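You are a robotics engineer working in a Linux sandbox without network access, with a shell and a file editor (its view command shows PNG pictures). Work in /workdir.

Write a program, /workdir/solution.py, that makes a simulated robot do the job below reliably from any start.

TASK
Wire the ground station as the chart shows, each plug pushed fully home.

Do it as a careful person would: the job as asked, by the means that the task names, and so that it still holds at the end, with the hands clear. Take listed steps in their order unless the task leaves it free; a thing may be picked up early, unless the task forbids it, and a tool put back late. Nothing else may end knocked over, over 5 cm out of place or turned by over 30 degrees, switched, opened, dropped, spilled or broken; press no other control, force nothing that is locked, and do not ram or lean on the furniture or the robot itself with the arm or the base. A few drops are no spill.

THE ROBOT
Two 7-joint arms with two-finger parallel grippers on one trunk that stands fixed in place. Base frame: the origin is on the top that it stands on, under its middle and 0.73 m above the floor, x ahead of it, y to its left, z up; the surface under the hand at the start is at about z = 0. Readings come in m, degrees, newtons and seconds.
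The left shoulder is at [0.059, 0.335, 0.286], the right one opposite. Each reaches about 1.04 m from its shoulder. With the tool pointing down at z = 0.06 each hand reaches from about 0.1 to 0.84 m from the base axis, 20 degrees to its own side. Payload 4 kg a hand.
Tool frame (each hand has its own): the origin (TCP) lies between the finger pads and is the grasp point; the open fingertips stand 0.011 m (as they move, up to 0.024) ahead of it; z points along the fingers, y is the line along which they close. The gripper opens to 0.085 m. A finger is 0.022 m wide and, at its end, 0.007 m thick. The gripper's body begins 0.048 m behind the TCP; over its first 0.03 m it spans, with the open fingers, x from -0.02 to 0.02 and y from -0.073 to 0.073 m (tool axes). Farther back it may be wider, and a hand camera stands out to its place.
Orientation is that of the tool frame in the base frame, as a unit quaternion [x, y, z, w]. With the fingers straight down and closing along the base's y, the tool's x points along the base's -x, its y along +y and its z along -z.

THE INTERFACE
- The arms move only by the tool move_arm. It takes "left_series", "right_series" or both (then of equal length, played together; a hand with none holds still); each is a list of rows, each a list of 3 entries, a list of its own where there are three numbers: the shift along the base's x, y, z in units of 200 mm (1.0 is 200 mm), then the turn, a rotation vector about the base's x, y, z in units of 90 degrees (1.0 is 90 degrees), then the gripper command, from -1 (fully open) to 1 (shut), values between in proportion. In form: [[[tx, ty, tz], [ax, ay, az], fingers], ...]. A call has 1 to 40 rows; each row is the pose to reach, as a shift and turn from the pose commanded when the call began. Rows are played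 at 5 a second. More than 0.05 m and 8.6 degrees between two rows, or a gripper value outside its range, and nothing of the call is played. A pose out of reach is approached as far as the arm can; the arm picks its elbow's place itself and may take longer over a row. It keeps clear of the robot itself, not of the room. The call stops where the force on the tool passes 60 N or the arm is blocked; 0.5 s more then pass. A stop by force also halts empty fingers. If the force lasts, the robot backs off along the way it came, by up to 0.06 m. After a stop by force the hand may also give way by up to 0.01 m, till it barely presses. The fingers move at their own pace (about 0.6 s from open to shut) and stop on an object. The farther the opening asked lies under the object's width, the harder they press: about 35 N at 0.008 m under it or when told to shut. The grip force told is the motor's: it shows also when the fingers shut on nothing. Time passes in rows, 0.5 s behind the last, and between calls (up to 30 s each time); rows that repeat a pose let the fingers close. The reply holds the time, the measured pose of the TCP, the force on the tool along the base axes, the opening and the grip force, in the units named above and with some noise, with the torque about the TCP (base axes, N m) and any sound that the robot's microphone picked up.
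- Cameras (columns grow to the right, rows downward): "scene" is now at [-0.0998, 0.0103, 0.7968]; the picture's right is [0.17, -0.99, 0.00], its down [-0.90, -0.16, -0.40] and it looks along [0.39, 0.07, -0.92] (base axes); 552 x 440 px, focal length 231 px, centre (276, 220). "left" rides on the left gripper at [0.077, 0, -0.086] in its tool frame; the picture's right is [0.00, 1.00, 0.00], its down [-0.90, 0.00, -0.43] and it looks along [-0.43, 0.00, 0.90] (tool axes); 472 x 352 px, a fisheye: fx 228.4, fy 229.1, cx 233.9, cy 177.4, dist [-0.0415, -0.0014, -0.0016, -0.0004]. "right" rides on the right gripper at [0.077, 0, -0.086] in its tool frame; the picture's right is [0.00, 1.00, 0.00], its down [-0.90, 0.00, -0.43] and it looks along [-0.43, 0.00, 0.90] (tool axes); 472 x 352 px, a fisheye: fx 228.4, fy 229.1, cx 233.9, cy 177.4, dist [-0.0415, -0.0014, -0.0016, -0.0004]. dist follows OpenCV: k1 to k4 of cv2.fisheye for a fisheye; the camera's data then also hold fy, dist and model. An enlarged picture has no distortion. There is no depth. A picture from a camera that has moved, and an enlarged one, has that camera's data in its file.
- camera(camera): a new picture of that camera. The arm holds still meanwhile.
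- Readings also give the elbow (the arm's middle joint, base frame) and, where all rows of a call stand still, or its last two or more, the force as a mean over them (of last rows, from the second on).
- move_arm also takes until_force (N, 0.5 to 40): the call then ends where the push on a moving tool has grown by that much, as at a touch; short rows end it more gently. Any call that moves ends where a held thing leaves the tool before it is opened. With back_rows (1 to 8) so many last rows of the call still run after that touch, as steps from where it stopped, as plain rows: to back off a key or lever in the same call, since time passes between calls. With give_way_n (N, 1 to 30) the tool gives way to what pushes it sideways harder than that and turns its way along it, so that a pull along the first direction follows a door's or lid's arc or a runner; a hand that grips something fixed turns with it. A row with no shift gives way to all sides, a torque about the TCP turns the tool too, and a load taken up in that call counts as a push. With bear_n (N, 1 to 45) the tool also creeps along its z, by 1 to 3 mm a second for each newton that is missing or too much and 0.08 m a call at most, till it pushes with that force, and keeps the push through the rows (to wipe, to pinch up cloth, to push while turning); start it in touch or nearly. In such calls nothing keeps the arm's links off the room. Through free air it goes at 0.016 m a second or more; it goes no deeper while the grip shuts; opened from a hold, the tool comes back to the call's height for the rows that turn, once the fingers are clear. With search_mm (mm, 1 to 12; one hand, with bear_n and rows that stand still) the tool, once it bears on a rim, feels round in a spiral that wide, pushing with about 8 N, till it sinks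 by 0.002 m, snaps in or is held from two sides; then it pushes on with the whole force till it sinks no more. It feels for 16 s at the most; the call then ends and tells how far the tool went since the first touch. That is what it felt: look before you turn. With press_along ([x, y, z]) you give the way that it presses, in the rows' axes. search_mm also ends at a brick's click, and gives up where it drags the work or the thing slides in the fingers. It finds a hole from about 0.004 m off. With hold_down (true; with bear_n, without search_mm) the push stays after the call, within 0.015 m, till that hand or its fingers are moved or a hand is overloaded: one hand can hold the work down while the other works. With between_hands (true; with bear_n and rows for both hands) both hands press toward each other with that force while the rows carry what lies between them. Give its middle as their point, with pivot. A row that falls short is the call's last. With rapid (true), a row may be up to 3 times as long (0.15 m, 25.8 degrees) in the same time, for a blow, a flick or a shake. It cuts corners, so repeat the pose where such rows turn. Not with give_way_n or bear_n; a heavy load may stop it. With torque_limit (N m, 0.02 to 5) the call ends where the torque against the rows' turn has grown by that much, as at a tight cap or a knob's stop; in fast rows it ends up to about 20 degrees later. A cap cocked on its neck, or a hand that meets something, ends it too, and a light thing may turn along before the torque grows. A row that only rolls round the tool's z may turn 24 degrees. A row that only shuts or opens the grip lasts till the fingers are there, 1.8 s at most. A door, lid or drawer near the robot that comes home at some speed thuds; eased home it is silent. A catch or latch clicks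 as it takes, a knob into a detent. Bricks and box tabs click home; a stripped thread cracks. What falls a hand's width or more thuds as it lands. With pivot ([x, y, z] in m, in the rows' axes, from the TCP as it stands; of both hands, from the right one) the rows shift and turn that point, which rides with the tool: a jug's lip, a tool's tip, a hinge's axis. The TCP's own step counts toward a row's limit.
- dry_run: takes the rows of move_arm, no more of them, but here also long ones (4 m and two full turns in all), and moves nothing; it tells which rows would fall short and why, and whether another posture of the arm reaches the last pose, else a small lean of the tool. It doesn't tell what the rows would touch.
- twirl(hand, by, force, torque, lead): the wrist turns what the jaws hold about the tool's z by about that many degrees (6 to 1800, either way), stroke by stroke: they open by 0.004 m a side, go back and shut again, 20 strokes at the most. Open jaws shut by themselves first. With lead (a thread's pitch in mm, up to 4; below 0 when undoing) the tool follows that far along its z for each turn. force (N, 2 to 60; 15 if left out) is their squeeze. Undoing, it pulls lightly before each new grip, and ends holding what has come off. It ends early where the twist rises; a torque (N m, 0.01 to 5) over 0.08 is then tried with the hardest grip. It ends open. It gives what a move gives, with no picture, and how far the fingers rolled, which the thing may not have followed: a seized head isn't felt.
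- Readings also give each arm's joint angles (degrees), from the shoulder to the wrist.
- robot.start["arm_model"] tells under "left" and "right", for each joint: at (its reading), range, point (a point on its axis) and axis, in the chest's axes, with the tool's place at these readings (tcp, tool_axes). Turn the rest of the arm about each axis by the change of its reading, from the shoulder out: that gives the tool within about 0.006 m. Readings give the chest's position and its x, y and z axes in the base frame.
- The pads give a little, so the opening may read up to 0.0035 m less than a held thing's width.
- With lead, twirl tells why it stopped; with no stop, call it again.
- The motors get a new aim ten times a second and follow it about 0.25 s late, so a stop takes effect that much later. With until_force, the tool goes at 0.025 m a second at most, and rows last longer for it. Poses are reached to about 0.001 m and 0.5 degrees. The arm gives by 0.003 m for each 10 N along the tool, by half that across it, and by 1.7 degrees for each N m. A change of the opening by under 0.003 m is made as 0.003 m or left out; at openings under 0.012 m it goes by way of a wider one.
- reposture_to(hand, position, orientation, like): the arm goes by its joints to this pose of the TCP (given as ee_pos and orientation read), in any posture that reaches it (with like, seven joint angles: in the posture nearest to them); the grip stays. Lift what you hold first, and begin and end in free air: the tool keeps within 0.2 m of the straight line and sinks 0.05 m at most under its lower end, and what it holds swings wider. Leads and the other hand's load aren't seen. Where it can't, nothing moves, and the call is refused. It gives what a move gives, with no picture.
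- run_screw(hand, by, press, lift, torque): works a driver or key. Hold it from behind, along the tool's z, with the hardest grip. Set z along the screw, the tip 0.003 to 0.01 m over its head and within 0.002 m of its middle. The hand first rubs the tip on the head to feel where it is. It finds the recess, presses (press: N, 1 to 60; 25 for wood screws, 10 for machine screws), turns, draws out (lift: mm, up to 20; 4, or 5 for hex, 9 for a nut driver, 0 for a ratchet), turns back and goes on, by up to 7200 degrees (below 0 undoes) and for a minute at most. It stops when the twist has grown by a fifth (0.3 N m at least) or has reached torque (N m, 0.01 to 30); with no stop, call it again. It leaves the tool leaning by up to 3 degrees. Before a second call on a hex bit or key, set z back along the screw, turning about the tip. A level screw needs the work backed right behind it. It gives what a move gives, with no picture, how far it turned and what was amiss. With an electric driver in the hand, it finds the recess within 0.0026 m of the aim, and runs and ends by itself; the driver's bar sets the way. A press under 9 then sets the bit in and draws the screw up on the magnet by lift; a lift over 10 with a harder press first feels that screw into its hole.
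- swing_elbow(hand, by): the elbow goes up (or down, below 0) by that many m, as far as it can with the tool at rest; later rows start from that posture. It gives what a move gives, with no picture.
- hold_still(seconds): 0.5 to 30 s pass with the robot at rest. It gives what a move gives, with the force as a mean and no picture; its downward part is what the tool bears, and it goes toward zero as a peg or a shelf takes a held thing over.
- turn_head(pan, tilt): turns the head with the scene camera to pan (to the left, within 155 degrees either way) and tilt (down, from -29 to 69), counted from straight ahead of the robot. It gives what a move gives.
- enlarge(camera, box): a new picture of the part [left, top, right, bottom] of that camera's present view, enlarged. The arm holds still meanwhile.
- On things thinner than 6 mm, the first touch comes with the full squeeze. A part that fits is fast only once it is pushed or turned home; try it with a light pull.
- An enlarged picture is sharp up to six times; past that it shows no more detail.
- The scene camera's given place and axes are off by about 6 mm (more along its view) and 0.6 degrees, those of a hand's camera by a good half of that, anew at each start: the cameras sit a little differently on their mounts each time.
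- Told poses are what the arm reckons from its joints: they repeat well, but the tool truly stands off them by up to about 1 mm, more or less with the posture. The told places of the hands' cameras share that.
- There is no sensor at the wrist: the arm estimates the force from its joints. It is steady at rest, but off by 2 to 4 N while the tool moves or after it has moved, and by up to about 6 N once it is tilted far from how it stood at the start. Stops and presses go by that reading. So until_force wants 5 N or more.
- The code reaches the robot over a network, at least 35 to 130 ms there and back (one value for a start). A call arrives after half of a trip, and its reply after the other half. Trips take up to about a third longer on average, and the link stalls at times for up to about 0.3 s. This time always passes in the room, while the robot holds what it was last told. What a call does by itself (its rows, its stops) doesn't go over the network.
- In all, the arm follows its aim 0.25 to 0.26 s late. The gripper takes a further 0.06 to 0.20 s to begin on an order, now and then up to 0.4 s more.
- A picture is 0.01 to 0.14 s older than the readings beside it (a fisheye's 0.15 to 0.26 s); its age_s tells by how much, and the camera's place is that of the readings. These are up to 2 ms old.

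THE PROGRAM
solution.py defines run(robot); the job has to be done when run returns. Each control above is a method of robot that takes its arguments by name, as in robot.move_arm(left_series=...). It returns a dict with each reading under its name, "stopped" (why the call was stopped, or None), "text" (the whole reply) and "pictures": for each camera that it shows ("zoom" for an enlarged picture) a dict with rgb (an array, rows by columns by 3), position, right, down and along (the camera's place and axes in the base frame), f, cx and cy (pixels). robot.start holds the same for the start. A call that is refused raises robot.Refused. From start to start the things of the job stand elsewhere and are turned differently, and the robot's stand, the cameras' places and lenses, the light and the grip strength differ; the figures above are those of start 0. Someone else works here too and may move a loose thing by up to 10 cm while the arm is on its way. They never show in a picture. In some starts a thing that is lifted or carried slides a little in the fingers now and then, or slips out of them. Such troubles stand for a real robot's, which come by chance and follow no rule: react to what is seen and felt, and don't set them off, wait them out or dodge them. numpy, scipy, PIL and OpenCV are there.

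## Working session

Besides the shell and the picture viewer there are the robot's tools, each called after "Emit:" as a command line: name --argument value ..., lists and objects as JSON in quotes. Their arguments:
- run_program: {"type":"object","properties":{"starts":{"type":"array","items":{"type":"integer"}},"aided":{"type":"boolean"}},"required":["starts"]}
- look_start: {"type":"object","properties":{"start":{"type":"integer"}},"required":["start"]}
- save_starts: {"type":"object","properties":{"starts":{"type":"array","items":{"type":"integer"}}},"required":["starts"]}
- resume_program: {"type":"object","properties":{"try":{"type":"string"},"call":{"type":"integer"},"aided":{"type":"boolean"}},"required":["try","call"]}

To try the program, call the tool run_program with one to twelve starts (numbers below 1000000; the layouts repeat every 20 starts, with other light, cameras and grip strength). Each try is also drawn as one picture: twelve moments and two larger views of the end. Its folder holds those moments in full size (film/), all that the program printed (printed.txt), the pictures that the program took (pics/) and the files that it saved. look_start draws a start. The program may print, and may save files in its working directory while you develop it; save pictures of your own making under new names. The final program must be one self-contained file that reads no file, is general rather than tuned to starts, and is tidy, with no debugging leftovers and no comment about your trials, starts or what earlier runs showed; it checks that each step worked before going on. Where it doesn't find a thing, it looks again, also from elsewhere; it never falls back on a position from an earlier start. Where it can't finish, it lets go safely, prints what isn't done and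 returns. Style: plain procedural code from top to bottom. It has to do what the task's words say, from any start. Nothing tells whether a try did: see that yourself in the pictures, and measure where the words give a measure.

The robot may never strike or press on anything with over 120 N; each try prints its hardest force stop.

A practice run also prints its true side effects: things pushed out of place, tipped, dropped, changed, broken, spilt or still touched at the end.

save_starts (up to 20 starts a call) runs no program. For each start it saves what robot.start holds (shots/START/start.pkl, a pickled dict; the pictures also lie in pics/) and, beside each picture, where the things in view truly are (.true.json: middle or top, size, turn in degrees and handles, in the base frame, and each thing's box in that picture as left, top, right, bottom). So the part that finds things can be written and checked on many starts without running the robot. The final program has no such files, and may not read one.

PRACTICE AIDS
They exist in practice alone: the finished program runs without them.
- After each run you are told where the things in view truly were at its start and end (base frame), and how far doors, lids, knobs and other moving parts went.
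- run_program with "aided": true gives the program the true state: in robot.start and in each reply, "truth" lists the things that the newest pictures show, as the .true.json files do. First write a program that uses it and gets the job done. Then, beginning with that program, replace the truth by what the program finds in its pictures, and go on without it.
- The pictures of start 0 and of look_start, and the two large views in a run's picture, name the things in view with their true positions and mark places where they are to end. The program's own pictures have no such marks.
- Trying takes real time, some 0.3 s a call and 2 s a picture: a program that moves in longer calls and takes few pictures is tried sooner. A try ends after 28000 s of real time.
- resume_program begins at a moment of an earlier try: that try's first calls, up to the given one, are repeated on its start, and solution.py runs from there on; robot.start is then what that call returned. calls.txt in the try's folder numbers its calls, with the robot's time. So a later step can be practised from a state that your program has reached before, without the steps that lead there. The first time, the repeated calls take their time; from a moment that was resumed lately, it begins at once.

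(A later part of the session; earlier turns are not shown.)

```bash
cd /workdir && wc -l dev/p*.py && cat dev/p1_basic.py dev/p2_chart.py
```

```text
  176 dev/p1_basic.py
   71 dev/p2_chart.py
  134 dev/p3_leads.py
  186 dev/p4_motion.py
  173 dev/p5_cameras.py
  148 dev/p6_survey.py
  290 dev/p7_plan.py
  179 dev/p8_act.py
   81 dev/p9_main.py
 1438 total
"""Wires the ground station as its chart shows.

Each lead is taken by one plug after the other. The head camera finds the station, reads the chart and
follows the cords; the hand cameras do the fine work at the plugs and at the sockets.
"""
import itertools

import cv2
import numpy as np
from scipy import ndimage
from scipy.interpolate import interp1d
from scipy.optimize import least_squares
from scipy.spatial.transform import Rotation

RED, YELLOW = 0, 1
COLOUR_NAMES = ('power', 'video')
HANDS = ('left', 'right')
UP = np.array([0.0, 0.0, 1.0])

# The robot's measures in metres.
SIDES = {'left': 1, 'right': -1}
SHOULDERS = {'left': np.array([0.059, 0.335, 0.286]), 'right': np.array([0.059, -0.335, 0.286])}
FINGERS_DOWN = Rotation.from_quat([0, 1, 0, 0])
FINGERTIP, FINGER_SIDE = 0.0244, 0.011
# The fingers' edges on the camera's side at an opening of 0.012: y, span in z, outward change of light; z, span in y.
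FINGER_LONG_EDGES = ((0.0075, -0.011, 0.02, 1), (0.0126, -0.011, 0.01, -1), (0.0184, -0.01, 0.006, 1))
FINGER_CROSS_EDGES = ((0.0214, 0.0063, 0.012), (-0.0124, 0.008, 0.012), (0.0124, 0.013, 0.016))
FULL_OPENING, NARROW_OPENING = 0.085, 0.021
TRAVEL_HEIGHT, CARRY_HEIGHT, HOVER, LOOK_GAP = 0.13, 0.105, 0.055, 0.035
WRIST_MIDDLES = {False: np.radians(145), True: np.radians(-5)}

# The station's own measures in metres. Its frame: u into the socket faces, v to the left, z up.
SOCKET_V = 0.253 - np.array([0, 0.054, 0.115, 0.167, 0.219, 0.279, 0.331, 0.383, 0.4525, 0.5065])
SOCKET_COLOURS = (RED, YELLOW, YELLOW, RED, YELLOW, RED, RED, RED, YELLOW, RED)
SOCKET_Z = 0.042
RING_RADIUS = 0.009
STATION_HALF, STATION_TOP = 0.3, 0.072

# A plug's measures, from the middle of its body along its pin, and the cord between two boots.
BODY_END, BODY_SIDE, BOOT_END = 0.013, 0.006, -0.023
PIN_LENGTHS = (0.009, 0.013)
CORD_LENGTH = 0.40
GRASP_BACK = 0.006
# Where the top of a plug changes colour: place along the pin, height over the axis, change of colour toward the pin.
PLUG_EDGES = ((-0.023, 0.002, -1), (-0.013, 0.005, 1), (0.0127, 0.0057, -1))


# ---------------------------------------------------------------- geometry

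def heading_vector(angle):
    return np.array([np.cos(angle), np.sin(angle), 0.0])


def wrap(angle):
    return (angle + np.pi) % (2 * np.pi) - np.pi


def unit(vector):
    return vector / (np.linalg.norm(vector, axis=-1, keepdims=True) + 1e-12)


def to_base(station, u, v, z=0.0):
    """Station coordinates as a point of the base frame."""
    u, v, z = (np.asarray(a, float)[..., None] for a in np.broadcast_arrays(u, v, z))
    return station['origin'] + u * heading_vector(station['yaw']) + v * heading_vector(station['yaw'] + np.pi / 2) + z * UP


def to_station(station, points):
    """The u and v of base frame points."""
    shift = np.asarray(points)[..., :2] - station['origin'][:2]
    return np.stack([shift @ heading_vector(station['yaw'] + turn)[:2] for turn in (0, np.pi / 2)], -1)


def project(picture, points):
    """Pixel places of base frame points."""
    d = np.asarray(points, float) - picture['position']
    x, y, z = d @ picture['right'], d @ picture['down'], d @ picture['along']
    if picture.get('model') == 'fisheye':
        r = np.hypot(x, y) + 1e-12
        theta = np.arctan2(r, z)
        scale = theta * (1 + sum(k * theta ** (2 * i + 2) for i, k in enumerate(picture['dist']))) / r
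    else:
        scale = 1 / np.maximum(z, 1e-6)
    return np.stack([picture['cx'] + picture['f'] * x * scale,
                     picture['cy'] + picture.get('fy', picture['f']) * y * scale], -1) - 0.5


def back_project(picture, pixels, point, normal):
    """Where the rays of an undistorted picture's pixels meet a plane."""
    pixels = np.asarray(pixels, float) + 0.5
    rays = ((pixels[..., :1] - picture['cx']) / picture['f'] * picture['right']
            + (pixels[..., 1:] - picture['cy']) / picture.get('fy', picture['f']) * picture['down'] + picture['along'])
    return picture['position'] + rays * (((point - picture['position']) @ normal) / (rays @ normal))[..., None]


def resample(pictures, points):
    """The colours that the pictures show at a grid of points, and where any picture shows them."""
    out = np.zeros(points.shape, np.float32)
    best = np.zeros(points.shape[:2], np.float32)
    for picture in pictures:
        px = project(picture, points).astype(np.float32)
        height, width = picture['rgb'].shape[:2]
        inset = np.minimum(np.minimum(px[..., 0], width - 1 - px[..., 0]), np.minimum(px[..., 1], height - 1 - px[..., 1]))
        take = inset > best
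        out[take] = cv2.remap(picture['rgb'].astype(np.float32), px[..., 0], px[..., 1], cv2.INTER_LINEAR)[take]
        best = np.maximum(best, inset)
    return out, best > 0


def ramp(value, low, high):
    return np.clip((value - low) / (high - low), 0, 1)


def disc(radius):
    span = np.arange(-int(radius), int(radius) + 1)
    return (np.hypot(*np.meshgrid(span, span)) <= radius).astype(np.uint8)


def colour_maps(rgb):
    """How red and how yellow each pixel is, from 0 to 1."""
    r, g, b = (rgb[..., i].astype(np.float32) for i in range(3))
    warm = (r - g) / (r + g + 12)
    golden = (g - b) / (g + b + 12)
    red = ramp(warm, 0.10, 0.36) * (1 - ramp(golden, 0.25, 0.45) * (1 - ramp(warm, 0.25, 0.4)))
    yellow = ramp(golden, 0.22, 0.48) * ramp(warm, -0.07, 0.02) * (1 - ramp(warm, 0.25, 0.4))
    return np.stack([red, yellow]).astype(np.float32)


# ---------------------------------------------------------------- the station in the head camera

def ring_spots(pictures, height):
    """Base frame places and colours of small red and yellow spots, taken to lie at that height."""
    spots = []
    for picture in pictures:
        maps = colour_maps(picture['rgb'])
        for colour in (RED, YELLOW):
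            mask = ndimage.binary_fill_holes(maps[colour] > 0.5).astype(np.uint8)
            mask = cv2.morphologyEx(mask, cv2.MORPH_CLOSE, np.ones((2, 2), np.uint8))
            _, _, stats, centres = cv2.connectedComponentsWithStats(mask)
            for (_, _, w, h, area), centre in zip(stats[1:], centres[1:]):
                point = back_project(picture, centre, height * UP, UP)
                pixel = (point - picture['position']) @ picture['along'] / picture['f']
                if 3e-5 < area * pixel ** 2 < 3.2e-4 and max(w, h) * pixel < 0.026:
                    spots.append((point[0], point[1], colour))
    return np.array(spots).reshape(-1, 3)


def fit_station(points, sockets):
    """The station frame that puts those sockets nearest to the points."""
    v = SOCKET_V[sockets]
    slope, middle = np.polyfit(v, np.asarray(points)[:, :2], 1)
    left = unit(slope)
    origin = np.mean(np.asarray(points)[:, :2] - v[:, None] * left, 0)
    return {'origin': np.append(origin, 0.0), 'yaw': np.arctan2(left[1], left[0]) - np.pi / 2}


def find_station(pictures):
    """Matches the row of socket rings. Gives the station frame, or None."""
    spots = ring_spots(pictures, SOCKET_Z)
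    colours = np.array(SOCKET_COLOURS)
    best, best_score = None, 5.0
    for a, b in itertools.permutations(spots, 2):
        gap = np.linalg.norm(a[:2] - b[:2])
        for i, j in itertools.combinations(range(len(colours)), 2):
            span = SOCKET_V[i] - SOCKET_V[j]
            if j < i + 4 or (colours[i], colours[j]) != (a[2], b[2]) or abs(gap - span) > 0.03 * span:
                continue
            places = a[:2] + (b[:2] - a[:2]) * ((SOCKET_V[i] - SOCKET_V) / span)[:, None]
            miss = np.linalg.norm(places[:, None] - spots[:, :2], axis=2) + (colours[:, None] != spots[:, 2])
            score = np.sum(1 - ramp(miss.min(1), 0.001, 0.007))
            seen = np.flatnonzero(miss.min(1) < 0.005)
            if score > best_score:
                station = fit_station(spots[miss.argmin(1)[seen]], seen)
                if station['origin'] @ heading_vector(station['yaw']) > 0:
                    best, best_score = dict(station, seen=seen, points=spots[miss.argmin(1)[seen], :2]), score
    return best


# ---------------------------------------------------------------- the chart

def pairings(items):
    """Every way to group the items in twos."""
    if not items:
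        yield []
    for k in range(1, len(items)):
        for rest in pairings(items[1:k] + items[k + 1:]):
            yield [(items[0], items[k])] + rest


def chart_plane(station, step):
    """A grid over the leaning plane behind the station in which the chart stands."""
    height, v = np.meshgrid(np.arange(0.33, 0.0, -step), np.arange(0.36, -0.36, -step), indexing='ij')
    return to_base(station, 0.085 + 0.56 * height, v, 0.83 * height)


def chart_terminals(maps):
    """The ten dots of the chart from left to right, as column and row, or None."""
    dots = []
    for colour in (RED, YELLOW):
        mask = cv2.morphologyEx((maps[colour] > 0.4).astype(np.uint8), cv2.MORPH_OPEN, disc(2.6))
        _, _, stats, centres = cv2.connectedComponentsWithStats(mask)
        dots += [(*centre, colour) for centre, area in zip(centres[1:], stats[1:, 4]) if area < 160]
    dots = np.array(sorted(dots)).reshape(-1, 3)
    for a, b in itertools.combinations(dots, 2):
        if b[0] - a[0] > 200:
            off_line = np.abs(dots[:, 1] - np.interp(dots[:, 0], [a[0], b[0]], [a[1], b[1]]))
            row = dots[(off_line < 4) & (dots[:, 0] >= a[0]) & (dots[:, 0] <= b[0])]
            if tuple(row[:, 2]) == SOCKET_COLOURS:
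                return row[:, :2]
    return None


def read_chart(pictures, station):
    """The pairs of sockets that the chart's U-shaped lines join, or None."""
    rgb = resample(pictures, chart_plane(station, 0.001))[0]
    terminals = chart_terminals(colour_maps(rgb))
    if terminals is None:
        return None
    on_paper = cv2.GaussianBlur(rgb, (0, 0), 0.8) / (cv2.medianBlur(rgb.astype(np.uint8), 21) + 1.0)
    ink = [cv2.dilate(ramp(on_paper[..., c] - on_paper[..., c + 1], 0.08, 0.2), disc(2.5)) for c in (RED, YELLOW)]
    along = unit(terminals[-1] - terminals[0])
    depths = np.arange(16, 150, 2)[:, None, None]
    share = np.linspace(0, 1, 40)[:, None]

    def inked(colour, starts, ends):
        points = starts + (ends - starts) * share
        return ndimage.map_coordinates(ink[colour], [points[..., 1], points[..., 0]], order=1).mean(-1)

    best, best_score = None, 0.0
    for shear in np.arange(-0.12, 0.121, 0.015):
        down = np.array([-along[1], along[0]]) + shear * along
        scores = {}
        for i, j in itertools.combinations(range(len(terminals)), 2):
            colour = SOCKET_COLOURS[i]
            if SOCKET_COLOURS[j] == colour:
                a, b = terminals[i] + depths * down, terminals[j] + depths * down
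                legs = np.minimum(inked(colour, terminals[i], a), inked(colour, terminals[j], b))
                overshoot = np.maximum(inked(colour, a + 7 * down, a + 15 * down), inked(colour, b + 7 * down, b + 15 * down))
                scores[i, j] = np.max(np.minimum(legs, inked(colour, a, b)) - 0.5 * overshoot)
        pairs = []
        for colour in (RED, YELLOW):
            sockets = [i for i, c in enumerate(SOCKET_COLOURS) if c == colour]
            pairs += max(pairings(sockets), key=lambda group: sum(scores[pair] for pair in group))
        score = min(scores[pair] for pair in pairs)
        if score > max(best_score, 0.6):
            best, best_score = sorted(pairs), score
    return best
```

```bash
cd /workdir && cat dev/p3_leads.py dev/p4_motion.py
```

```text
# ---------------------------------------------------------------- plugs and cords in a picture

def top_view(pictures, corner, yaw, shape, step):
    """The pictures redrawn on the table, with yaw pointing up from the far left corner's place."""
    axes = -np.array([heading_vector(yaw), heading_vector(yaw + np.pi / 2)])
    points = corner + step * np.moveaxis(np.indices(shape), 0, -1) @ axes
    rgb, seen = resample(pictures, points)
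    maps = colour_maps(rgb)
    light = cv2.GaussianBlur(rgb.max(-1), (0, 0), 0.6)
    around = cv2.blur(light, (int(0.03 / step),) * 2)
    return {'points': points, 'axes': axes, 'step': step, 'eye': np.array(pictures[0]['position']), 'rgb': rgb,
            'seen': seen, 'maps': maps, 'dark': (1 - ramp(light / (around + 1), 0.45, 0.8)) * (1 - maps.max(0)) * seen}


def view_place(view, points):
    """Row and column at which a top view shows base frame points."""
    corner, eye = view['points'][0, 0], view['eye']
    flat = eye + (points - eye) * ((corner[2] - eye[2]) / (points[..., 2:] - eye[2]))
    return (flat - corner) @ view['axes'].T / view['step']


def view_values(view, layer, points):
    place = view_place(view, np.asarray(points, float))
    return ndimage.map_coordinates(layer, [place[..., 0].ravel(), place[..., 1].ravel()], order=1).reshape(place.shape[:-1])


def plug_parts(eye, points, centre, turn):
    """What the rays from the eye through the points meet: 1 the body, 2 the boot, 3 the cord, else 0."""
    origin, rays = turn.inv().apply(eye - centre), (points - eye) @ turn.as_matrix() + 1e-9
    parts, nearest = np.zeros(points.shape[:-1], int), np.full(points.shape[:-1], np.inf)
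    for part, back, front, side in ((1, -BODY_END, BODY_END, 0.0056), (2, -0.018, -BODY_END, 0.0042),
                                    (2, BOOT_END, -0.018, 0.003), (3, -0.03, BOOT_END, 0.0018)):
        a, b = (np.array([back, -side, -side]) - origin) / rays, (np.array([front, side, side]) - origin) / rays
        enter, leave = np.minimum(a, b).max(-1), np.maximum(a, b).min(-1)
        hit = (enter < leave) & (enter < nearest)
        parts[hit], nearest[hit] = part, enter[hit]
    return parts


def fit_plug(view, colour, centre, headings, slack):
    """The best match of a plug's outline within slack of the centre, as a plug with its score."""
    half, spare = int(0.034 / view['step']), int(slack / view['step'])
    place = np.round(view_place(view, centre)).astype(int)
    window = np.moveaxis(np.indices((2 * half + 1,) * 2) - half + place[:, None, None], 0, -1)
    points = view['points'][0, 0] + view['step'] * window @ view['axes']
    tint, dark = (cv2.getRectSubPix(layer.astype(np.float32), (2 * (half + spare) + 1,) * 2, place[::-1].astype(float))
                  for layer in (view['maps'][colour], view['dark']))
    best = {'score': -np.inf}
    for heading in headings:
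        parts = plug_parts(view['eye'], points, centre, Rotation.from_euler('z', heading))
        body, boot, cord = ((parts == part).astype(np.float32) for part in (1, 2, 3))
        rim = cv2.dilate(body, disc(0.003 / view['step'])) * (parts == 0)
        weights = (0.75 * body / body.sum() + 0.1 * cord / cord.sum() - 0.3 * boot / boot.sum() - 0.45 * rim / rim.sum())
        scores = (cv2.matchTemplate(tint, weights.astype(np.float32), cv2.TM_CCORR)
                  + cv2.matchTemplate(dark, 0.15 * boot / boot.sum(), cv2.TM_CCORR))
        at = np.unravel_index(scores.argmax(), scores.shape)
        if scores[at] > best['score']:
            scale = (view['eye'][2] - centre[2]) / (view['eye'][2] - points[0, 0, 2])
            best = {'score': float(scores[at]), 'colour': colour, 'heading': wrap(heading), 'socket': None,
                    'centre': centre + scale * view['step'] * (np.array(at) - spare) @ view['axes']}
    return best


def loose_plugs(view, allowed, least=0.5):
    """The plugs that lie on the allowed part of a top view, the clearest first."""
    found = []
    for colour in (RED, YELLOW):
        mask = ((view['maps'][colour] > 0.45) & allowed).astype(np.uint8)
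        thickness = cv2.GaussianBlur(cv2.distanceTransform(mask, cv2.DIST_L2, 5), (0, 0), 0.002 / view['step']) * view['step']
        while thickness.max() > 0.0031 and len(found) < 60:
            at = np.unravel_index(thickness.argmax(), thickness.shape)
            ray = view['points'][at] - view['eye']
            centre = view['eye'] + ray * (BODY_SIDE - view['eye'][2]) / ray[2]
            plug = fit_plug(view, colour, centre, np.radians(np.arange(0, 360, 15)), 0.009)
            if plug['score'] > least - 0.15:
                plug = fit_plug(view, colour, plug['centre'], plug['heading'] + np.radians(np.arange(-10, 11, 2)), 0.003)
            found.append(plug)
            cv2.circle(thickness, (int(at[1]), int(at[0])), int(0.01 / view['step']), 0, -1)
    plugs = []
    for plug in sorted(found, key=lambda p: -p['score']):
        if plug['score'] > least and not any(overlap(plug, other) for other in plugs):
            plugs.append(plug)
    return plugs


def overlap(plug, other):
    along, across, _ = Rotation.from_euler('z', -other['heading']).apply(plug['centre'] - other['centre'])
    return plug['colour'] == other['colour'] and abs(along) < 0.021 and abs(across) < 0.009


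def boot_of(plug):
    return plug['centre'] + BOOT_END * heading_vector(plug['heading'])


def cord_height(plug, run):
    """How high a cord hangs at that distance from the plug's boot."""
    return 0.003 + (plug['centre'][2] - 0.003) * np.cos(np.pi / 2 * np.minimum(run / 0.13, 1)) ** 2


def follow_cord(view, plug, others, step=0.006, width=350):
    """Beam search along a plug's cord. Gives cost and path to each of the others, and the best path of all."""
    own, covering = view['maps'][plug['colour']], view['maps'][1 - plug['colour']]
    layer = np.maximum(np.minimum(1.15 * cv2.GaussianBlur(own, (0, 0), 1.0), 1), 0.6 * np.maximum(covering, ~view['seen']))
    bends = np.radians([-30, -22, -16, -11, -7, -4, -2, 0, 2, 4, 7, 11, 16, 22, 30])
    angle = plug['heading'] + np.pi + np.radians(np.arange(-12, 13, 6))
    paths, cost, bend = np.tile(boot_of(plug), (len(angle), 1, 1)), np.zeros(len(angle)), np.zeros(len(angle))
    joins, open_path = [(np.inf, None)] * len(others), None
    for count in range(1, int((CORD_LENGTH + 0.05) / step)):
        parent, turn = np.repeat(np.arange(len(cost)), len(bends)), np.tile(bends, len(cost))
        angle, last = angle[parent] + turn, paths[parent, -1]
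        rise = cord_height(plug, count * step) - cord_height(plug, (count - 1) * step)
        point = last + np.sqrt(step ** 2 - rise ** 2) * np.stack([np.cos(angle), np.sin(angle), 0 * angle], -1) + rise * UP
        support = view_values(view, layer, np.stack([point, (point + last) / 2])).mean(0)
        cost = cost[parent] + 2 * (1 - support) ** 2 + (turn / 0.5) ** 2 + ((turn - bend[parent]) / 0.3) ** 2
        order = np.argsort(cost)
        cells = np.round(np.column_stack([point[order, :2] / 0.0015, angle[order] / 0.09])).astype(np.int64)
        keep = order[np.sort(np.unique(cells @ [1, 4096, 4096 ** 2], return_index=True)[1])[:width]]
        paths = np.concatenate([paths[parent[keep]], point[keep, None]], 1)
        angle, cost, bend = angle[keep], cost[keep], turn[keep]
        if count == int(CORD_LENGTH / step):
            open_path = paths[0]
        for k, other in enumerate(others):
            gap = (view_place(view, boot_of(other)) - view_place(view, paths[:, -1])) * view['step'] @ view['axes']
            along, across, _ = Rotation.from_euler('z', -other['heading']).apply(gap).T
            loose = plug['socket'] is None and other['socket'] is None
            stretch = (count * step + along - CORD_LENGTH) / (0.008 if loose else 0.016)
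            total = (cost + (across / 0.003) ** 2 + (np.maximum(np.abs(along) - step / 2, 0) / 0.002) ** 2
                     + (wrap(angle - other['heading']) / 0.4) ** 2 + 4 * np.log1p(stretch ** 2 / 4)
                     + 2 * np.maximum(CORD_LENGTH / step - count, 0) ** 0.5)
            if total.min() < joins[k][0]:
                joins[k] = (total.min(), np.vstack([paths[total.argmin()], boot_of(other)]))
    return joins, open_path


# ---------------------------------------------------------------- moving the hands
# A pose is seven numbers: the TCP's place, the heading of a held plug, and the tool's lean as a rotation vector.

def other_hand(hand):
    return HANDS[hand == HANDS[0]]


def make_pose(position, heading, lean=(0.0, 0.0, 0.0)):
    return np.concatenate([position, [heading], lean])


def shifted(pose, shift):
    return make_pose(pose[:3] + shift, pose[3], pose[4:])


def at_height(pose, height):
    return shifted(pose, (height - pose[2]) * UP)


def turn_of(pose):
    return Rotation.from_rotvec(pose[4:]) * Rotation.from_euler('z', pose[3]) * FINGERS_DOWN


def drawn_back(pose, distance):
    return shifted(pose, -distance * turn_of(pose).apply(UP))


def present_pose(bot, hand):
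    turn = Rotation.from_quat(bot['readings'][hand + '_orientation'])
    lean = Rotation.align_vectors([turn.apply(UP)], [-UP])[0]
    heading = (lean.inv() * turn * FINGERS_DOWN.inv()).as_rotvec()[2]
    return make_pose(bot['readings'][hand + '_ee_pos'], heading, lean.as_rotvec())


def from_shoulder(hand, pose):
    """How far a pose lies from the shoulder's upright axis, and in which direction."""
    x, y = pose[:2] - SHOULDERS[hand][:2]
    return np.hypot(x, y), np.arctan2(y, x)


def twist_of(bot, hand, pose, middle=None):
    """A pose's heading against the arm's direction, counted outward and within the wrist's range."""
    if middle is None:
        middle = WRIST_MIDDLES[bot['flipped'][hand]]
    return middle + wrap(SIDES[hand] * (pose[3] - from_shoulder(hand, pose)[1]) - middle)


def strain(bot, hand, pose):
    """0 for a pose that the arm takes with ease, 1 or more for one that it probably can't take."""
    reach = from_shoulder(hand, pose)[0]
    off_middle = np.degrees(abs(twist_of(bot, hand, pose) - WRIST_MIDDLES[bot['flipped'][hand]]))
    return 1.2 * (ramp(reach, 0.62, 0.76) + ramp(-reach, -0.28, -0.225) + ramp(off_middle, 140, 180))


def path_through(bot, hand, poses, step):
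    """Close poses from the present one through the given ones. A long way is turned as the wrist's range allows."""
    now = present_pose(bot, hand)
    last_joint = np.radians(bot['readings'][hand + '_joint angles'][6])
    twist_now = twist_of(bot, hand, now, (0 if bot['flipped'][hand] else np.pi) - last_joint)
    path, last = [], now
    for pose in poses:
        pose = pose.copy()
        pose[3] = last[3] + wrap(pose[3] - last[3])
        far = np.linalg.norm(pose[:2] - last[:2]) > 0.08 or abs(pose[3] - last[3]) > 0.6
        if far:
            pose[3] = (now[3] + from_shoulder(hand, pose)[1] - from_shoulder(hand, now)[1]
                       + SIDES[hand] * (twist_of(bot, hand, pose) - twist_now))
        leg = np.linspace(last, pose, 100)
        outward = leg[:, :2] - SHOULDERS[hand][:2]
        reach = np.linalg.norm(outward, axis=1, keepdims=True)
        leg[:, :2] += far * unit(outward) * np.maximum(min(reach[0, 0], reach[-1, 0], 0.28) - reach, 0)
        change = np.diff(leg, axis=0, prepend=leg[:1])
        turn = np.abs(change[:, 3]) + np.linalg.norm(change[:, 4:], axis=1)
        rows = np.cumsum(np.maximum(np.linalg.norm(change[:, :3], axis=1) / step, turn / np.radians(8)) + 1e-9)
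        path += list(interp1d(rows, leg, axis=0)(np.linspace(0, rows[-1], int(rows[-1]) + 2)[1:]))
        last = pose
    return path


def rows_for(bot, hand, path):
    now = present_pose(bot, hand)
    rows, last = [], np.zeros(3)
    for pose in path:
        turn = (turn_of(pose) * turn_of(now).inv()).as_rotvec()
        last = min((turn + laps * 2 * np.pi * unit(turn) for laps in (0, -1, 1)), key=lambda t: np.linalg.norm(t - last))
        rows.append([((pose[:3] - now[:3]) / 0.2).tolist(), (last / (np.pi / 2)).tolist(), bot['fingers'][hand]])
    return rows


def play(bot, hand, rows, **options):
    reply = bot['robot'].move_arm(**{hand + '_series': rows}, **options)
    bot['readings'].update(reply)
    return reply


def move(bot, hand, poses, step=0.035, **options):
    """Moves the hand through the poses. Gives the last reply."""
    path = path_through(bot, hand, poses, step)
    path.append(path[-1])
    for first in range(0, len(path), 40):
        reply = play(bot, hand, rows_for(bot, hand, path[first:first + 40]), **options)
        if reply['stopped']:
            break
    return reply


def arrive(bot, hand, poses, step=0.035, tolerance=0.0025):
    """Moves through the poses in free air and tells whether the hand came to the last one."""
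    for way in (poses, poses[-1:], poses[-1:]):
        if move(bot, hand, way, step)['stopped']:
            return False
        now = present_pose(bot, hand)
        miss, twist = np.linalg.norm(now[:3] - poses[-1][:3]), (turn_of(now) * turn_of(poses[-1]).inv()).magnitude()
        if miss < tolerance and twist < 10 * tolerance + 0.01:
            return True
        if miss > 0.03 or twist > 0.3:
            break
    return False


def in_reach(bot, hand, poses):
    path = path_through(bot, hand, poses, 0.035)
    corners = [k for k, pose in enumerate(path) if any(np.allclose(pose[:3], given[:3]) for given in poses)]
    chosen = sorted(set(corners + list(range(0, len(path), len(path) // (40 - len(corners)) + 1))))
    try:
        reply = bot['robot'].dry_run(**{hand + '_series': rows_for(bot, hand, [path[k] for k in chosen])})
    except bot['robot'].Refused:
        return False
    return 'fall short' not in reply['text']


def aim_fingers(bot, hand, opening):
    """Sets the opening that the next move will carry out."""
    bot['fingers'][hand] = 1 - 2 * opening / FULL_OPENING


def set_fingers(bot, hand, opening):
    """Opens or shuts the fingers on the spot and gives the opening that they reach."""
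    aim_fingers(bot, hand, opening)
    return play(bot, hand, [[[0, 0, 0], [0, 0, 0], bot['fingers'][hand]]] * 3)[hand + '_gripper_width']


def way_over(start, pose, height=TRAVEL_HEIGHT):
    """Up, across and down to the pose."""
    return [at_height(start, max(start[2], height)), at_height(pose, max(pose[2], height)), pose]


def park_pose(bot, hand):
    """A pose out of the head camera's view of the leads and not behind the station's front."""
    for azimuth in SIDES[hand] * np.radians(np.arange(42, -91, -4)):
        position = SHOULDERS[hand] * [1, 1, 0] + 0.30 * heading_vector(azimuth) + 0.22 * UP
        if to_station(bot['station'], position)[0] < 0.02:
            break
    return make_pose(position, azimuth + SIDES[hand] * np.radians(20 if bot['flipped'][hand] else 60))


def park(bot, hand):
    pose, now = park_pose(bot, hand), present_pose(bot, hand)
    if np.linalg.norm(pose[:3] - now[:3]) > 0.02:
        arrive(bot, hand, way_over(now, pose), 0.04, 0.02)
        aside = heading_vector(from_shoulder(hand, pose)[1] + np.pi / 2)
        if abs((bot['readings'][hand + '_elbow'] - SHOULDERS[hand]) @ aside) > 0.07:
            bot['readings'].update(bot['robot'].swing_elbow(hand=hand, by=0.2))


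def choose_wrist(bot, hand):
    """Turns the wrist over if its last joint would otherwise come to its end at the sockets."""
    poses = [make_pose(to_base(bot['station'], -0.04, v), bot['station']['yaw']) for v in SOCKET_V]
    wanted = min(twist_of(bot, hand, pose, 0.0) for pose in poses) < 0
    for reach, turn in ((0.44, -10), (0.5, -20), (0.4, 10)):
        if bot['flipped'][hand] == wanted:
            break
        now = present_pose(bot, hand)
        azimuth = from_shoulder(hand, park_pose(bot, hand))[1] + SIDES[hand] * np.radians(turn)
        pose = make_pose(SHOULDERS[hand] + reach * heading_vector(azimuth), now[3] + azimuth - from_shoulder(hand, now)[1])
        move(bot, hand, list(np.linspace(now, pose, 12)[1:]))
        joints = bot['readings'][hand + '_joint angles']
        like = [*joints[:4], np.degrees(wrap(np.radians(joints[4] + 180))), -joints[5], np.degrees(wrap(np.radians(joints[6] + 180)))]
        try:
            bot['readings'].update(bot['robot'].reposture_to(
                hand=hand, position=pose[:3].tolist(), orientation=turn_of(pose).as_quat().tolist(), like=like))
        except bot['robot'].Refused:
            pass
        bot['flipped'][hand] = bot['readings'][hand + '_joint angles'][5] < 0
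```

```bash
cd /workdir && cat dev/p5_cameras.py dev/p6_survey.py
```

```text
# ---------------------------------------------------------------- taking pictures and setting the cameras right

def corrected(picture, error):
    """The picture with its camera shifted and turned by that error, which is given in the camera's axes."""
    axes = np.array([picture[name] for name in ('right', 'down', 'along')], float)
    right, down, along = Rotation.from_rotvec(error[3:] @ axes).apply(axes)
    return dict(picture, position=picture['position'] + error[:3] @ axes, right=right, down=down, along=along)


def enlarged(bot, camera, box):
    picture = bot['robot'].enlarge(camera=camera, box=[int(round(edge)) for edge in box])['pictures']['zoom']
    return corrected(picture, bot['errors'][camera])


def aim_head(bot, pan, tilt=60.0):
    bot['readings'].update(bot['robot'].turn_head(pan=float(pan), tilt=float(tilt)))
    bot['scene'] = bot['robot'].camera(camera='scene')['pictures']['scene']


def head_pictures(bot, corners, pixel):
    """Enlarged pictures that cover the corners' surroundings with pixels of about that size."""
    scene = bot['scene']
    full = np.array(scene['rgb'].shape[1::-1], float)
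    places = np.clip(project(scene, corners), 0, full)
    low, span = places.min(0), np.ptp(places, axis=0) + 1
    zoom = min((np.mean(corners, 0) - scene['position']) @ scene['along'] / (pixel * scene['f']), 6)
    counts = np.maximum(np.ceil(span * zoom / full - 0.15), 1).astype(int)
    size = np.minimum(full * (span / counts / full).max() + 3, full)
    middles = [np.clip(low + span * (np.array(tile) + 0.5) / counts, size / 2, full - size / 2) for tile in np.ndindex(*counts)]
    return [enlarged(bot, 'scene', np.r_[middle - size / 2, middle + size / 2]) for middle in middles]


def hand_picture(bot, hand, point, radius):
    """An enlarged picture of what lies within the radius around a point."""
    start, now = bot['robot'].start, present_pose(bot, hand)
    first = start['pictures'][hand]
    point = start[hand + '_ee_pos'] + (Rotation.from_quat(start[hand + '_orientation']) * turn_of(now).inv()).apply(point - now[:3])
    full = np.array(first['rgb'].shape[1::-1], float)
    half = min(first['f'] * radius / np.linalg.norm(point - first['position']), full.min() / 2)
    middle = np.clip(project(first, point), half, full - half)
    return enlarged(bot, hand, np.r_[middle - half, middle + half])


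def close_view(bot, hand, point, heading, radius):
    """A top view of the point's surroundings from the hand camera."""
    corner = point + 1.35 * radius * (heading_vector(heading) + heading_vector(heading + np.pi / 2))
    return top_view([hand_picture(bot, hand, point, radius)], corner, heading, (300, 300), 0.009 * radius)


def socket_place(station, socket):
    return to_base(station, 0.0, SOCKET_V[socket], SOCKET_Z)


def ring_pixel(picture, station, socket, slack):
    """Where a picture shows the middle of a free socket's ring, or None."""
    step = 0.00025
    z, v = np.meshgrid(*(np.arange(-RING_RADIUS - extra, RING_RADIUS + extra, step) for extra in slack), indexing='ij')
    points = to_base(station, 0.0, SOCKET_V[socket] + v, SOCKET_Z + z)
    tint = colour_maps(resample([picture], points)[0])[SOCKET_COLOURS[socket]]
    count, labels = cv2.connectedComponents(ndimage.binary_fill_holes(tint > 0.5).astype(np.uint8))
    for label in range(1, count):
        spot = labels == label
        whole = not (spot[[0, -1]].any() or spot[:, [0, -1]].any())
        widths = np.array([np.ptp(z[spot]), np.ptp(v[spot])]) / (2 * RING_RADIUS)
        if whole and np.all(np.abs(widths - 1) < 0.25) and spot.sum() * step ** 2 > 0.9 * widths.prod() * np.pi * RING_RADIUS ** 2:
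            return project(picture, points[spot].mean(0))
    return None


def ring_misses(sightings, error, station):
    """By how many millimetres the rings' pictures lie off their places."""
    misses = []
    for picture, socket, pixel in sightings:
        place = socket_place(station, socket)
        scale = 1000 * np.linalg.norm(place - picture['position']) / picture['f']
        misses.append(scale * (project(corrected(picture, error), place) - pixel))
    return np.ravel(misses)


def correct_hand_camera(bot, hand):
    """Finds where a hand camera truly sits from how it shows the edges of its own fingers."""
    bot['errors'][hand] = np.zeros(6)
    set_fingers(bot, hand, 0.012)
    now, step = present_pose(bot, hand), 0.0002
    turn = turn_of(now)
    picture = hand_picture(bot, hand, now[:3] + turn.apply([FINGER_SIDE, 0, 0.002]), 0.024)
    z, y = np.meshgrid(np.arange(-0.03, 0.045, step), np.arange(-0.034, 0.034, step), indexing='ij')
    rgb, seen = resample([picture], now[:3] + np.stack([0 * y + FINGER_SIDE, y, z], -1) @ turn.as_matrix().T)
    light, inside = cv2.GaussianBlur(np.log(rgb + 12), (0, 0), 1.0), cv2.erode(seen.astype(np.uint8), disc(4))
    steps_z = inside * np.abs(np.tanh(12 * np.gradient(light, axis=0))).mean(-1)
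    steps_y = inside * np.tanh(12 * np.gradient(light, axis=1)).mean(-1)
    long_edges = np.array([(side * at, t, side * sign) for side in (1, -1)
                           for at, low, high, sign in FINGER_LONG_EDGES for t in np.linspace(low, high, 8)]).T
    cross_edges = np.array([(side * t, at, 1) for side in (1, -1)
                            for at, low, high in FINGER_CROSS_EDGES for t in np.linspace(low, high, 5)]).T
    best = np.array([1.0, 0.0, 0.0])
    for spans, counts in (((0.16, 0.012, 0.02), (17, 61, 101)), ((0.03, 0.0005, 0.0008), (31, 21, 33))):
        grid = np.meshgrid(*(b + np.linspace(-s, s, n) for b, s, n in zip(best, spans, counts)), indexing='ij')
        scale, dy, dz = (g[..., None] for g in grid)
        scores = sum((sign * ndimage.map_coordinates(layer, [(scale * ez + dz - z[0, 0]) / step, (scale * ey + dy - y[0, 0]) / step],
                                                     order=1)).mean(-1)
                     for layer, (ey, ez, sign) in ((steps_y, long_edges), (steps_z, cross_edges)))
        best = np.array([g.flat[scores.argmax()] for g in grid])
    told = turn.inv().apply(picture['position'] - now[:3])
    shift = turn.apply([FINGER_SIDE, 0, 0] - (np.r_[FINGER_SIDE, best[1:]] - told) / best[0] - told)
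    bot['errors'][hand][:3] = [shift @ picture[name] for name in ('right', 'down', 'along')]
    return scores.max() > 1.0


def measure_station(bot, hand):
    """The station's place as that hand finds it from close looks at the rings, or None."""
    station = bot['station']
    poses = [make_pose(to_base(station, -0.07, v, 0.085), station['yaw']) for v in SOCKET_V]
    easy = [k for k, pose in enumerate(poses) if strain(bot, hand, pose) < 0.5][::SIDES[hand]]
    aim_fingers(bot, hand, FULL_OPENING)
    points = {}
    for group in np.array_split(easy, 3):
        for socket in sorted(group, key=lambda k: -abs(k - np.mean(easy))):
            way = way_over(present_pose(bot, hand), poses[socket], 0.1)
            if in_reach(bot, hand, way) and arrive(bot, hand, way):
                picture = hand_picture(bot, hand, socket_place(station, socket), 0.04)
                pixel = ring_pixel(picture, station, socket, (0.024, 0.02))
                if pixel is not None:
                    points[socket] = back_project(picture, pixel, SOCKET_Z * UP, UP)
                    break
    aim_fingers(bot, hand, NARROW_OPENING)
    park(bot, hand)
    return fit_station(list(points.values()), list(points)) if len(points) > 1 else None


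def correct_head_camera(bot, station):
    """Finds the head camera's error from where it shows the rings of the measured station."""
    bot['errors']['scene'] = np.zeros(6)
    pictures = head_pictures(bot, to_base(station, 0.0, [-0.29, -0.29, 0.29, 0.29], [0.0, 0.08, 0.0, 0.08]), 0.0007)
    sightings = [(picture, socket, ring_pixel(picture, bot['station'], socket, (0.008, 0.006)))
                 for picture in pictures for socket in range(len(SOCKET_V))]
    sightings = [sighting for sighting in sightings if sighting[2] is not None]
    spread = np.array([0.006, 0.006, 0.01] + [0.01] * 3)
    bot['errors']['scene'] = least_squares(lambda x: np.r_[ring_misses(sightings, x, station) / 0.5, x / spread],
                                           np.zeros(6), x_scale=spread, loss='soft_l1', f_scale=2.0).x


def locate_station(bot):
    """Searches for the station, if need be with the hands drawn up and the head turned elsewhere."""
    for attempt, pan in enumerate((10, 10, -40, 55)):
        if attempt == 1:
            for hand in HANDS:
                now = present_pose(bot, hand)
                reach, azimuth = from_shoulder(hand, now)
                arrive(bot, hand, [shifted(at_height(now, 0.4), (0.27 - reach) * heading_vector(azimuth))], tolerance=0.02)
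        aim_head(bot, pan)
        ahead = {'origin': np.zeros(3), 'yaw': np.radians(pan - 10)}
        station = find_station(head_pictures(bot, to_base(ahead, [0.2, 0.2, 0.8, 0.8], [-0.45, 0.5, -0.45, 0.5], SOCKET_Z), 0.0011))
        if station is not None:
            return station
    return None


def face_leads(bot, extra_pan=0.0):
    towards = to_base(bot['station'], -0.1, 0.0) - bot['scene']['position']
    aim_head(bot, np.degrees(np.arctan2(towards[1], towards[0])) + extra_pan)


def look_at_chart(bot):
    for pixel, extra_pan in ((0.0009, 0), (0.0007, 20), (0.0007, -20)):
        face_leads(bot, extra_pan)
        corners = chart_plane(bot['station'], 0.01)[[3, 3, -3, -3], [4, -4, 4, -4]]
        pairs = read_chart(head_pictures(bot, corners, pixel), bot['station'])
        if pairs is not None:
            return pairs
    return None


# ---------------------------------------------------------------- what lies where
# A lead is a dict of its two ends and the path of its cord from the first end's boot.
# An end that is out of sight is guessed from the cord and has a score of 0.

def seated_plug(station, socket):
    """A plug that is home in that socket."""
    return {'centre': to_base(station, -BODY_END, SOCKET_V[socket], SOCKET_Z), 'heading': station['yaw'],
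            'colour': SOCKET_COLOURS[socket], 'socket': socket}


def seated_plugs(view, station):
    plugs = []
    for socket, colour in enumerate(SOCKET_COLOURS):
        plug = fit_plug(view, colour, seated_plug(station, socket)['centre'], [station['yaw']], 0.007)
        if plug['score'] > 0.45:
            plugs.append(dict(plug, socket=socket))
    return plugs


def bulky_things(view):
    """Where a top view shows something red or yellow that is too big for a plug."""
    mask = (view['maps'].max(0) > 0.3).astype(np.uint8)
    return cv2.dilate(cv2.morphologyEx(mask, cv2.MORPH_OPEN, disc(0.016 / view['step'])), disc(0.012 / view['step'])) > 0


def further_plugs(view, station, known, least):
    """The plugs on the table that a top view shows besides the known ones."""
    u, v = np.moveaxis(to_station(station, view['points']), -1, 0)
    on_table = ((u < -0.003) | (np.abs(v) > STATION_HALF)) & ~bulky_things(view)
    return [plug for plug in loose_plugs(view, on_table, least)
            if all(np.linalg.norm(view_place(view, plug['centre']) - view_place(view, other['centre'])) * view['step'] > 0.014
                   for other in known if other['colour'] == plug['colour'])]


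def same_plug(plug, other):
    if plug['socket'] is not None or other['socket'] is not None:
        return plug['socket'] == other['socket']
    return (plug['colour'] == other['colour'] and np.linalg.norm(plug['centre'] - other['centre']) < 0.012
            and abs(wrap(plug['heading'] - other['heading'])) < 0.5)


def partial_pairings(items):
    """Every way to group some of the items in twos."""
    if len(items) < 2:
        yield []
        return
    yield from partial_pairings(items[1:])
    for k in range(1, len(items)):
        for rest in partial_pairings(items[1:k] + items[k + 1:]):
            yield [(items[0], items[k])] + rest


def whole_lead(view, first, second, path):
    """The lead of two plugs, its path raised along the rays of sight to where it hangs from the second."""
    heights = np.maximum(path[:, 2], cord_height(second, np.linspace(CORD_LENGTH, 0, len(path))))
    rays = path - view['eye']
    return {'ends': [first, second], 'path': view['eye'] + rays * ((heights - view['eye'][2]) / rays[:, 2])[:, None]}


def guessed_lead(plug, path):
    heading = np.arctan2(*(path[-1] - path[-3])[1::-1])
    centre = (path[-1] - BOOT_END * heading_vector(heading)) * [1, 1, 0] + BODY_SIDE * UP
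    return {'ends': [plug, dict(plug, centre=centre, heading=heading, socket=None, score=0.0)], 'path': path}


def join_plugs(view, plugs, earlier):
    """Sorts the plugs of one colour into leads by their cords and by what was known of those that have not moved."""
    traces = [follow_cord(view, plug, plugs) for plug in plugs]
    known = [lead['ends'] for lead in earlier if lead['ends'][1]['score']]
    was_in = [next((k for k, ends in enumerate(known) if any(same_plug(plug, end) for end in ends)), None) for plug in plugs]
    costs = {}
    for i, j in itertools.combinations(range(len(plugs)), 2):
        both_ways = sorted((traces[i][0][j][0], traces[j][0][i][0]))
        costs[i, j] = min(np.mean(both_ways), both_ways[0] + 4)
        if None not in (was_in[i], was_in[j]):
            costs[i, j] += -4 if was_in[i] == was_in[j] else 4
    worth = [20 if plug['socket'] is not None else 8 + 12 * ramp(plug['score'], 0.45, 0.7) for plug in plugs]
    count = SOCKET_COLOURS.count(plugs[0]['colour']) // 2
    pairs = min((pairs for pairs in partial_pairings(list(range(len(plugs)))) if len(pairs) <= count),
                key=lambda pairs: sum(costs[i, j] - worth[i] - worth[j] for i, j in pairs))
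    leads = []
    for pair in pairs:
        i, j = min(pair, pair[::-1], key=lambda way: traces[way[0]][0][way[1]][0])
        leads.append(whole_lead(view, plugs[i], plugs[j], traces[i][0][j][1]))
    for k in sorted(set(range(len(plugs))) - set(sum(pairs, ())), key=lambda k: -worth[k]):
        if plugs[k]['socket'] is not None or len(leads) < count:
            leads.append(guessed_lead(plugs[k], traces[k][1]))
    return leads


def sort_into_leads(view, plugs, earlier):
    groups = [[plug for plug in plugs if plug['colour'] == colour][:SOCKET_COLOURS.count(colour) + 2] for colour in (RED, YELLOW)]
    return [lead for group in groups if group for lead in join_plugs(view, group, earlier)]


def plugs_from_above(bot, u, v, known):
    """The plugs around a place on the table that a hand camera shows besides the known ones."""
    station = bot['station']
    point = to_base(station, np.clip(u, -0.34, -0.03), np.clip(v, -0.38, 0.34), BODY_SIDE)
    poses = [at_height(make_pose(point + 0.04 * heading_vector(angle), angle), 0.17) for angle in np.radians(np.arange(0, 360, 45))]
    options = [(hand, pose) for hand in bot['stations'] for pose in poses if to_station(station, pose[:3])[0] < -0.05]
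    for hand, pose in sorted(options, key=lambda option: strain(bot, *option))[:6]:
        park(bot, other_hand(hand))
        way = way_over(present_pose(bot, hand), pose)
        if in_reach(bot, hand, way) and arrive(bot, hand, way):
            return further_plugs(close_view(bot, hand, point, pose[3], 0.1), station, known, 0.6)
    return []


def look_at_leads(bot):
    """Finds the plugs, in sockets or loose, and which belong together. What the head misses, a hand looks for."""
    for hand in HANDS:
        park(bot, hand)
    station = bot['station']
    corners = to_base(station, [0.05, 0.05, -0.38, -0.38], [0.42, -0.46, 0.42, -0.46])
    view = top_view(head_pictures(bot, corners, 0.0009), to_base(station, 0.1, 0.44, 0.004), station['yaw'], (520, 940), 0.001)
    plugs = seated_plugs(view, station)
    plugs += further_plugs(view, station, plugs, 0.45)
    leads = sort_into_leads(view, plugs, bot['leads'])
    places = [to_station(station, lead['ends'][1]['centre']) for lead in leads if not lead['ends'][1]['score']]
    if len(leads) < len(bot['pairs']):
        places += itertools.product((-0.1, -0.26), np.linspace(-0.32, 0.32, 5))
    for u, v in places:
        if sum(end['score'] > 0 for lead in leads for end in lead['ends']) < len(SOCKET_V):
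            plugs += plugs_from_above(bot, u, v, plugs)
            leads = sort_into_leads(view, plugs, bot['leads'])
    for hand in HANDS:
        park(bot, hand)
    bot.update(view=view, leads=leads, bulky=view['points'][::8, ::8][bulky_things(view)[::8, ::8]])
    bot['home'] &= filled_sockets(bot)


def path_from(lead, plug):
    return lead['path'] if lead['ends'][0] is plug else lead['path'][::-1]


def other_end(lead, plug):
    return lead['ends'][lead['ends'][0] is plug]


def sockets_of(lead):
    return tuple(sorted(end['socket'] for end in lead['ends'] if end['socket'] is not None))


def filled_sockets(bot):
    return {socket for lead in bot['leads'] for socket in sockets_of(lead)}
```

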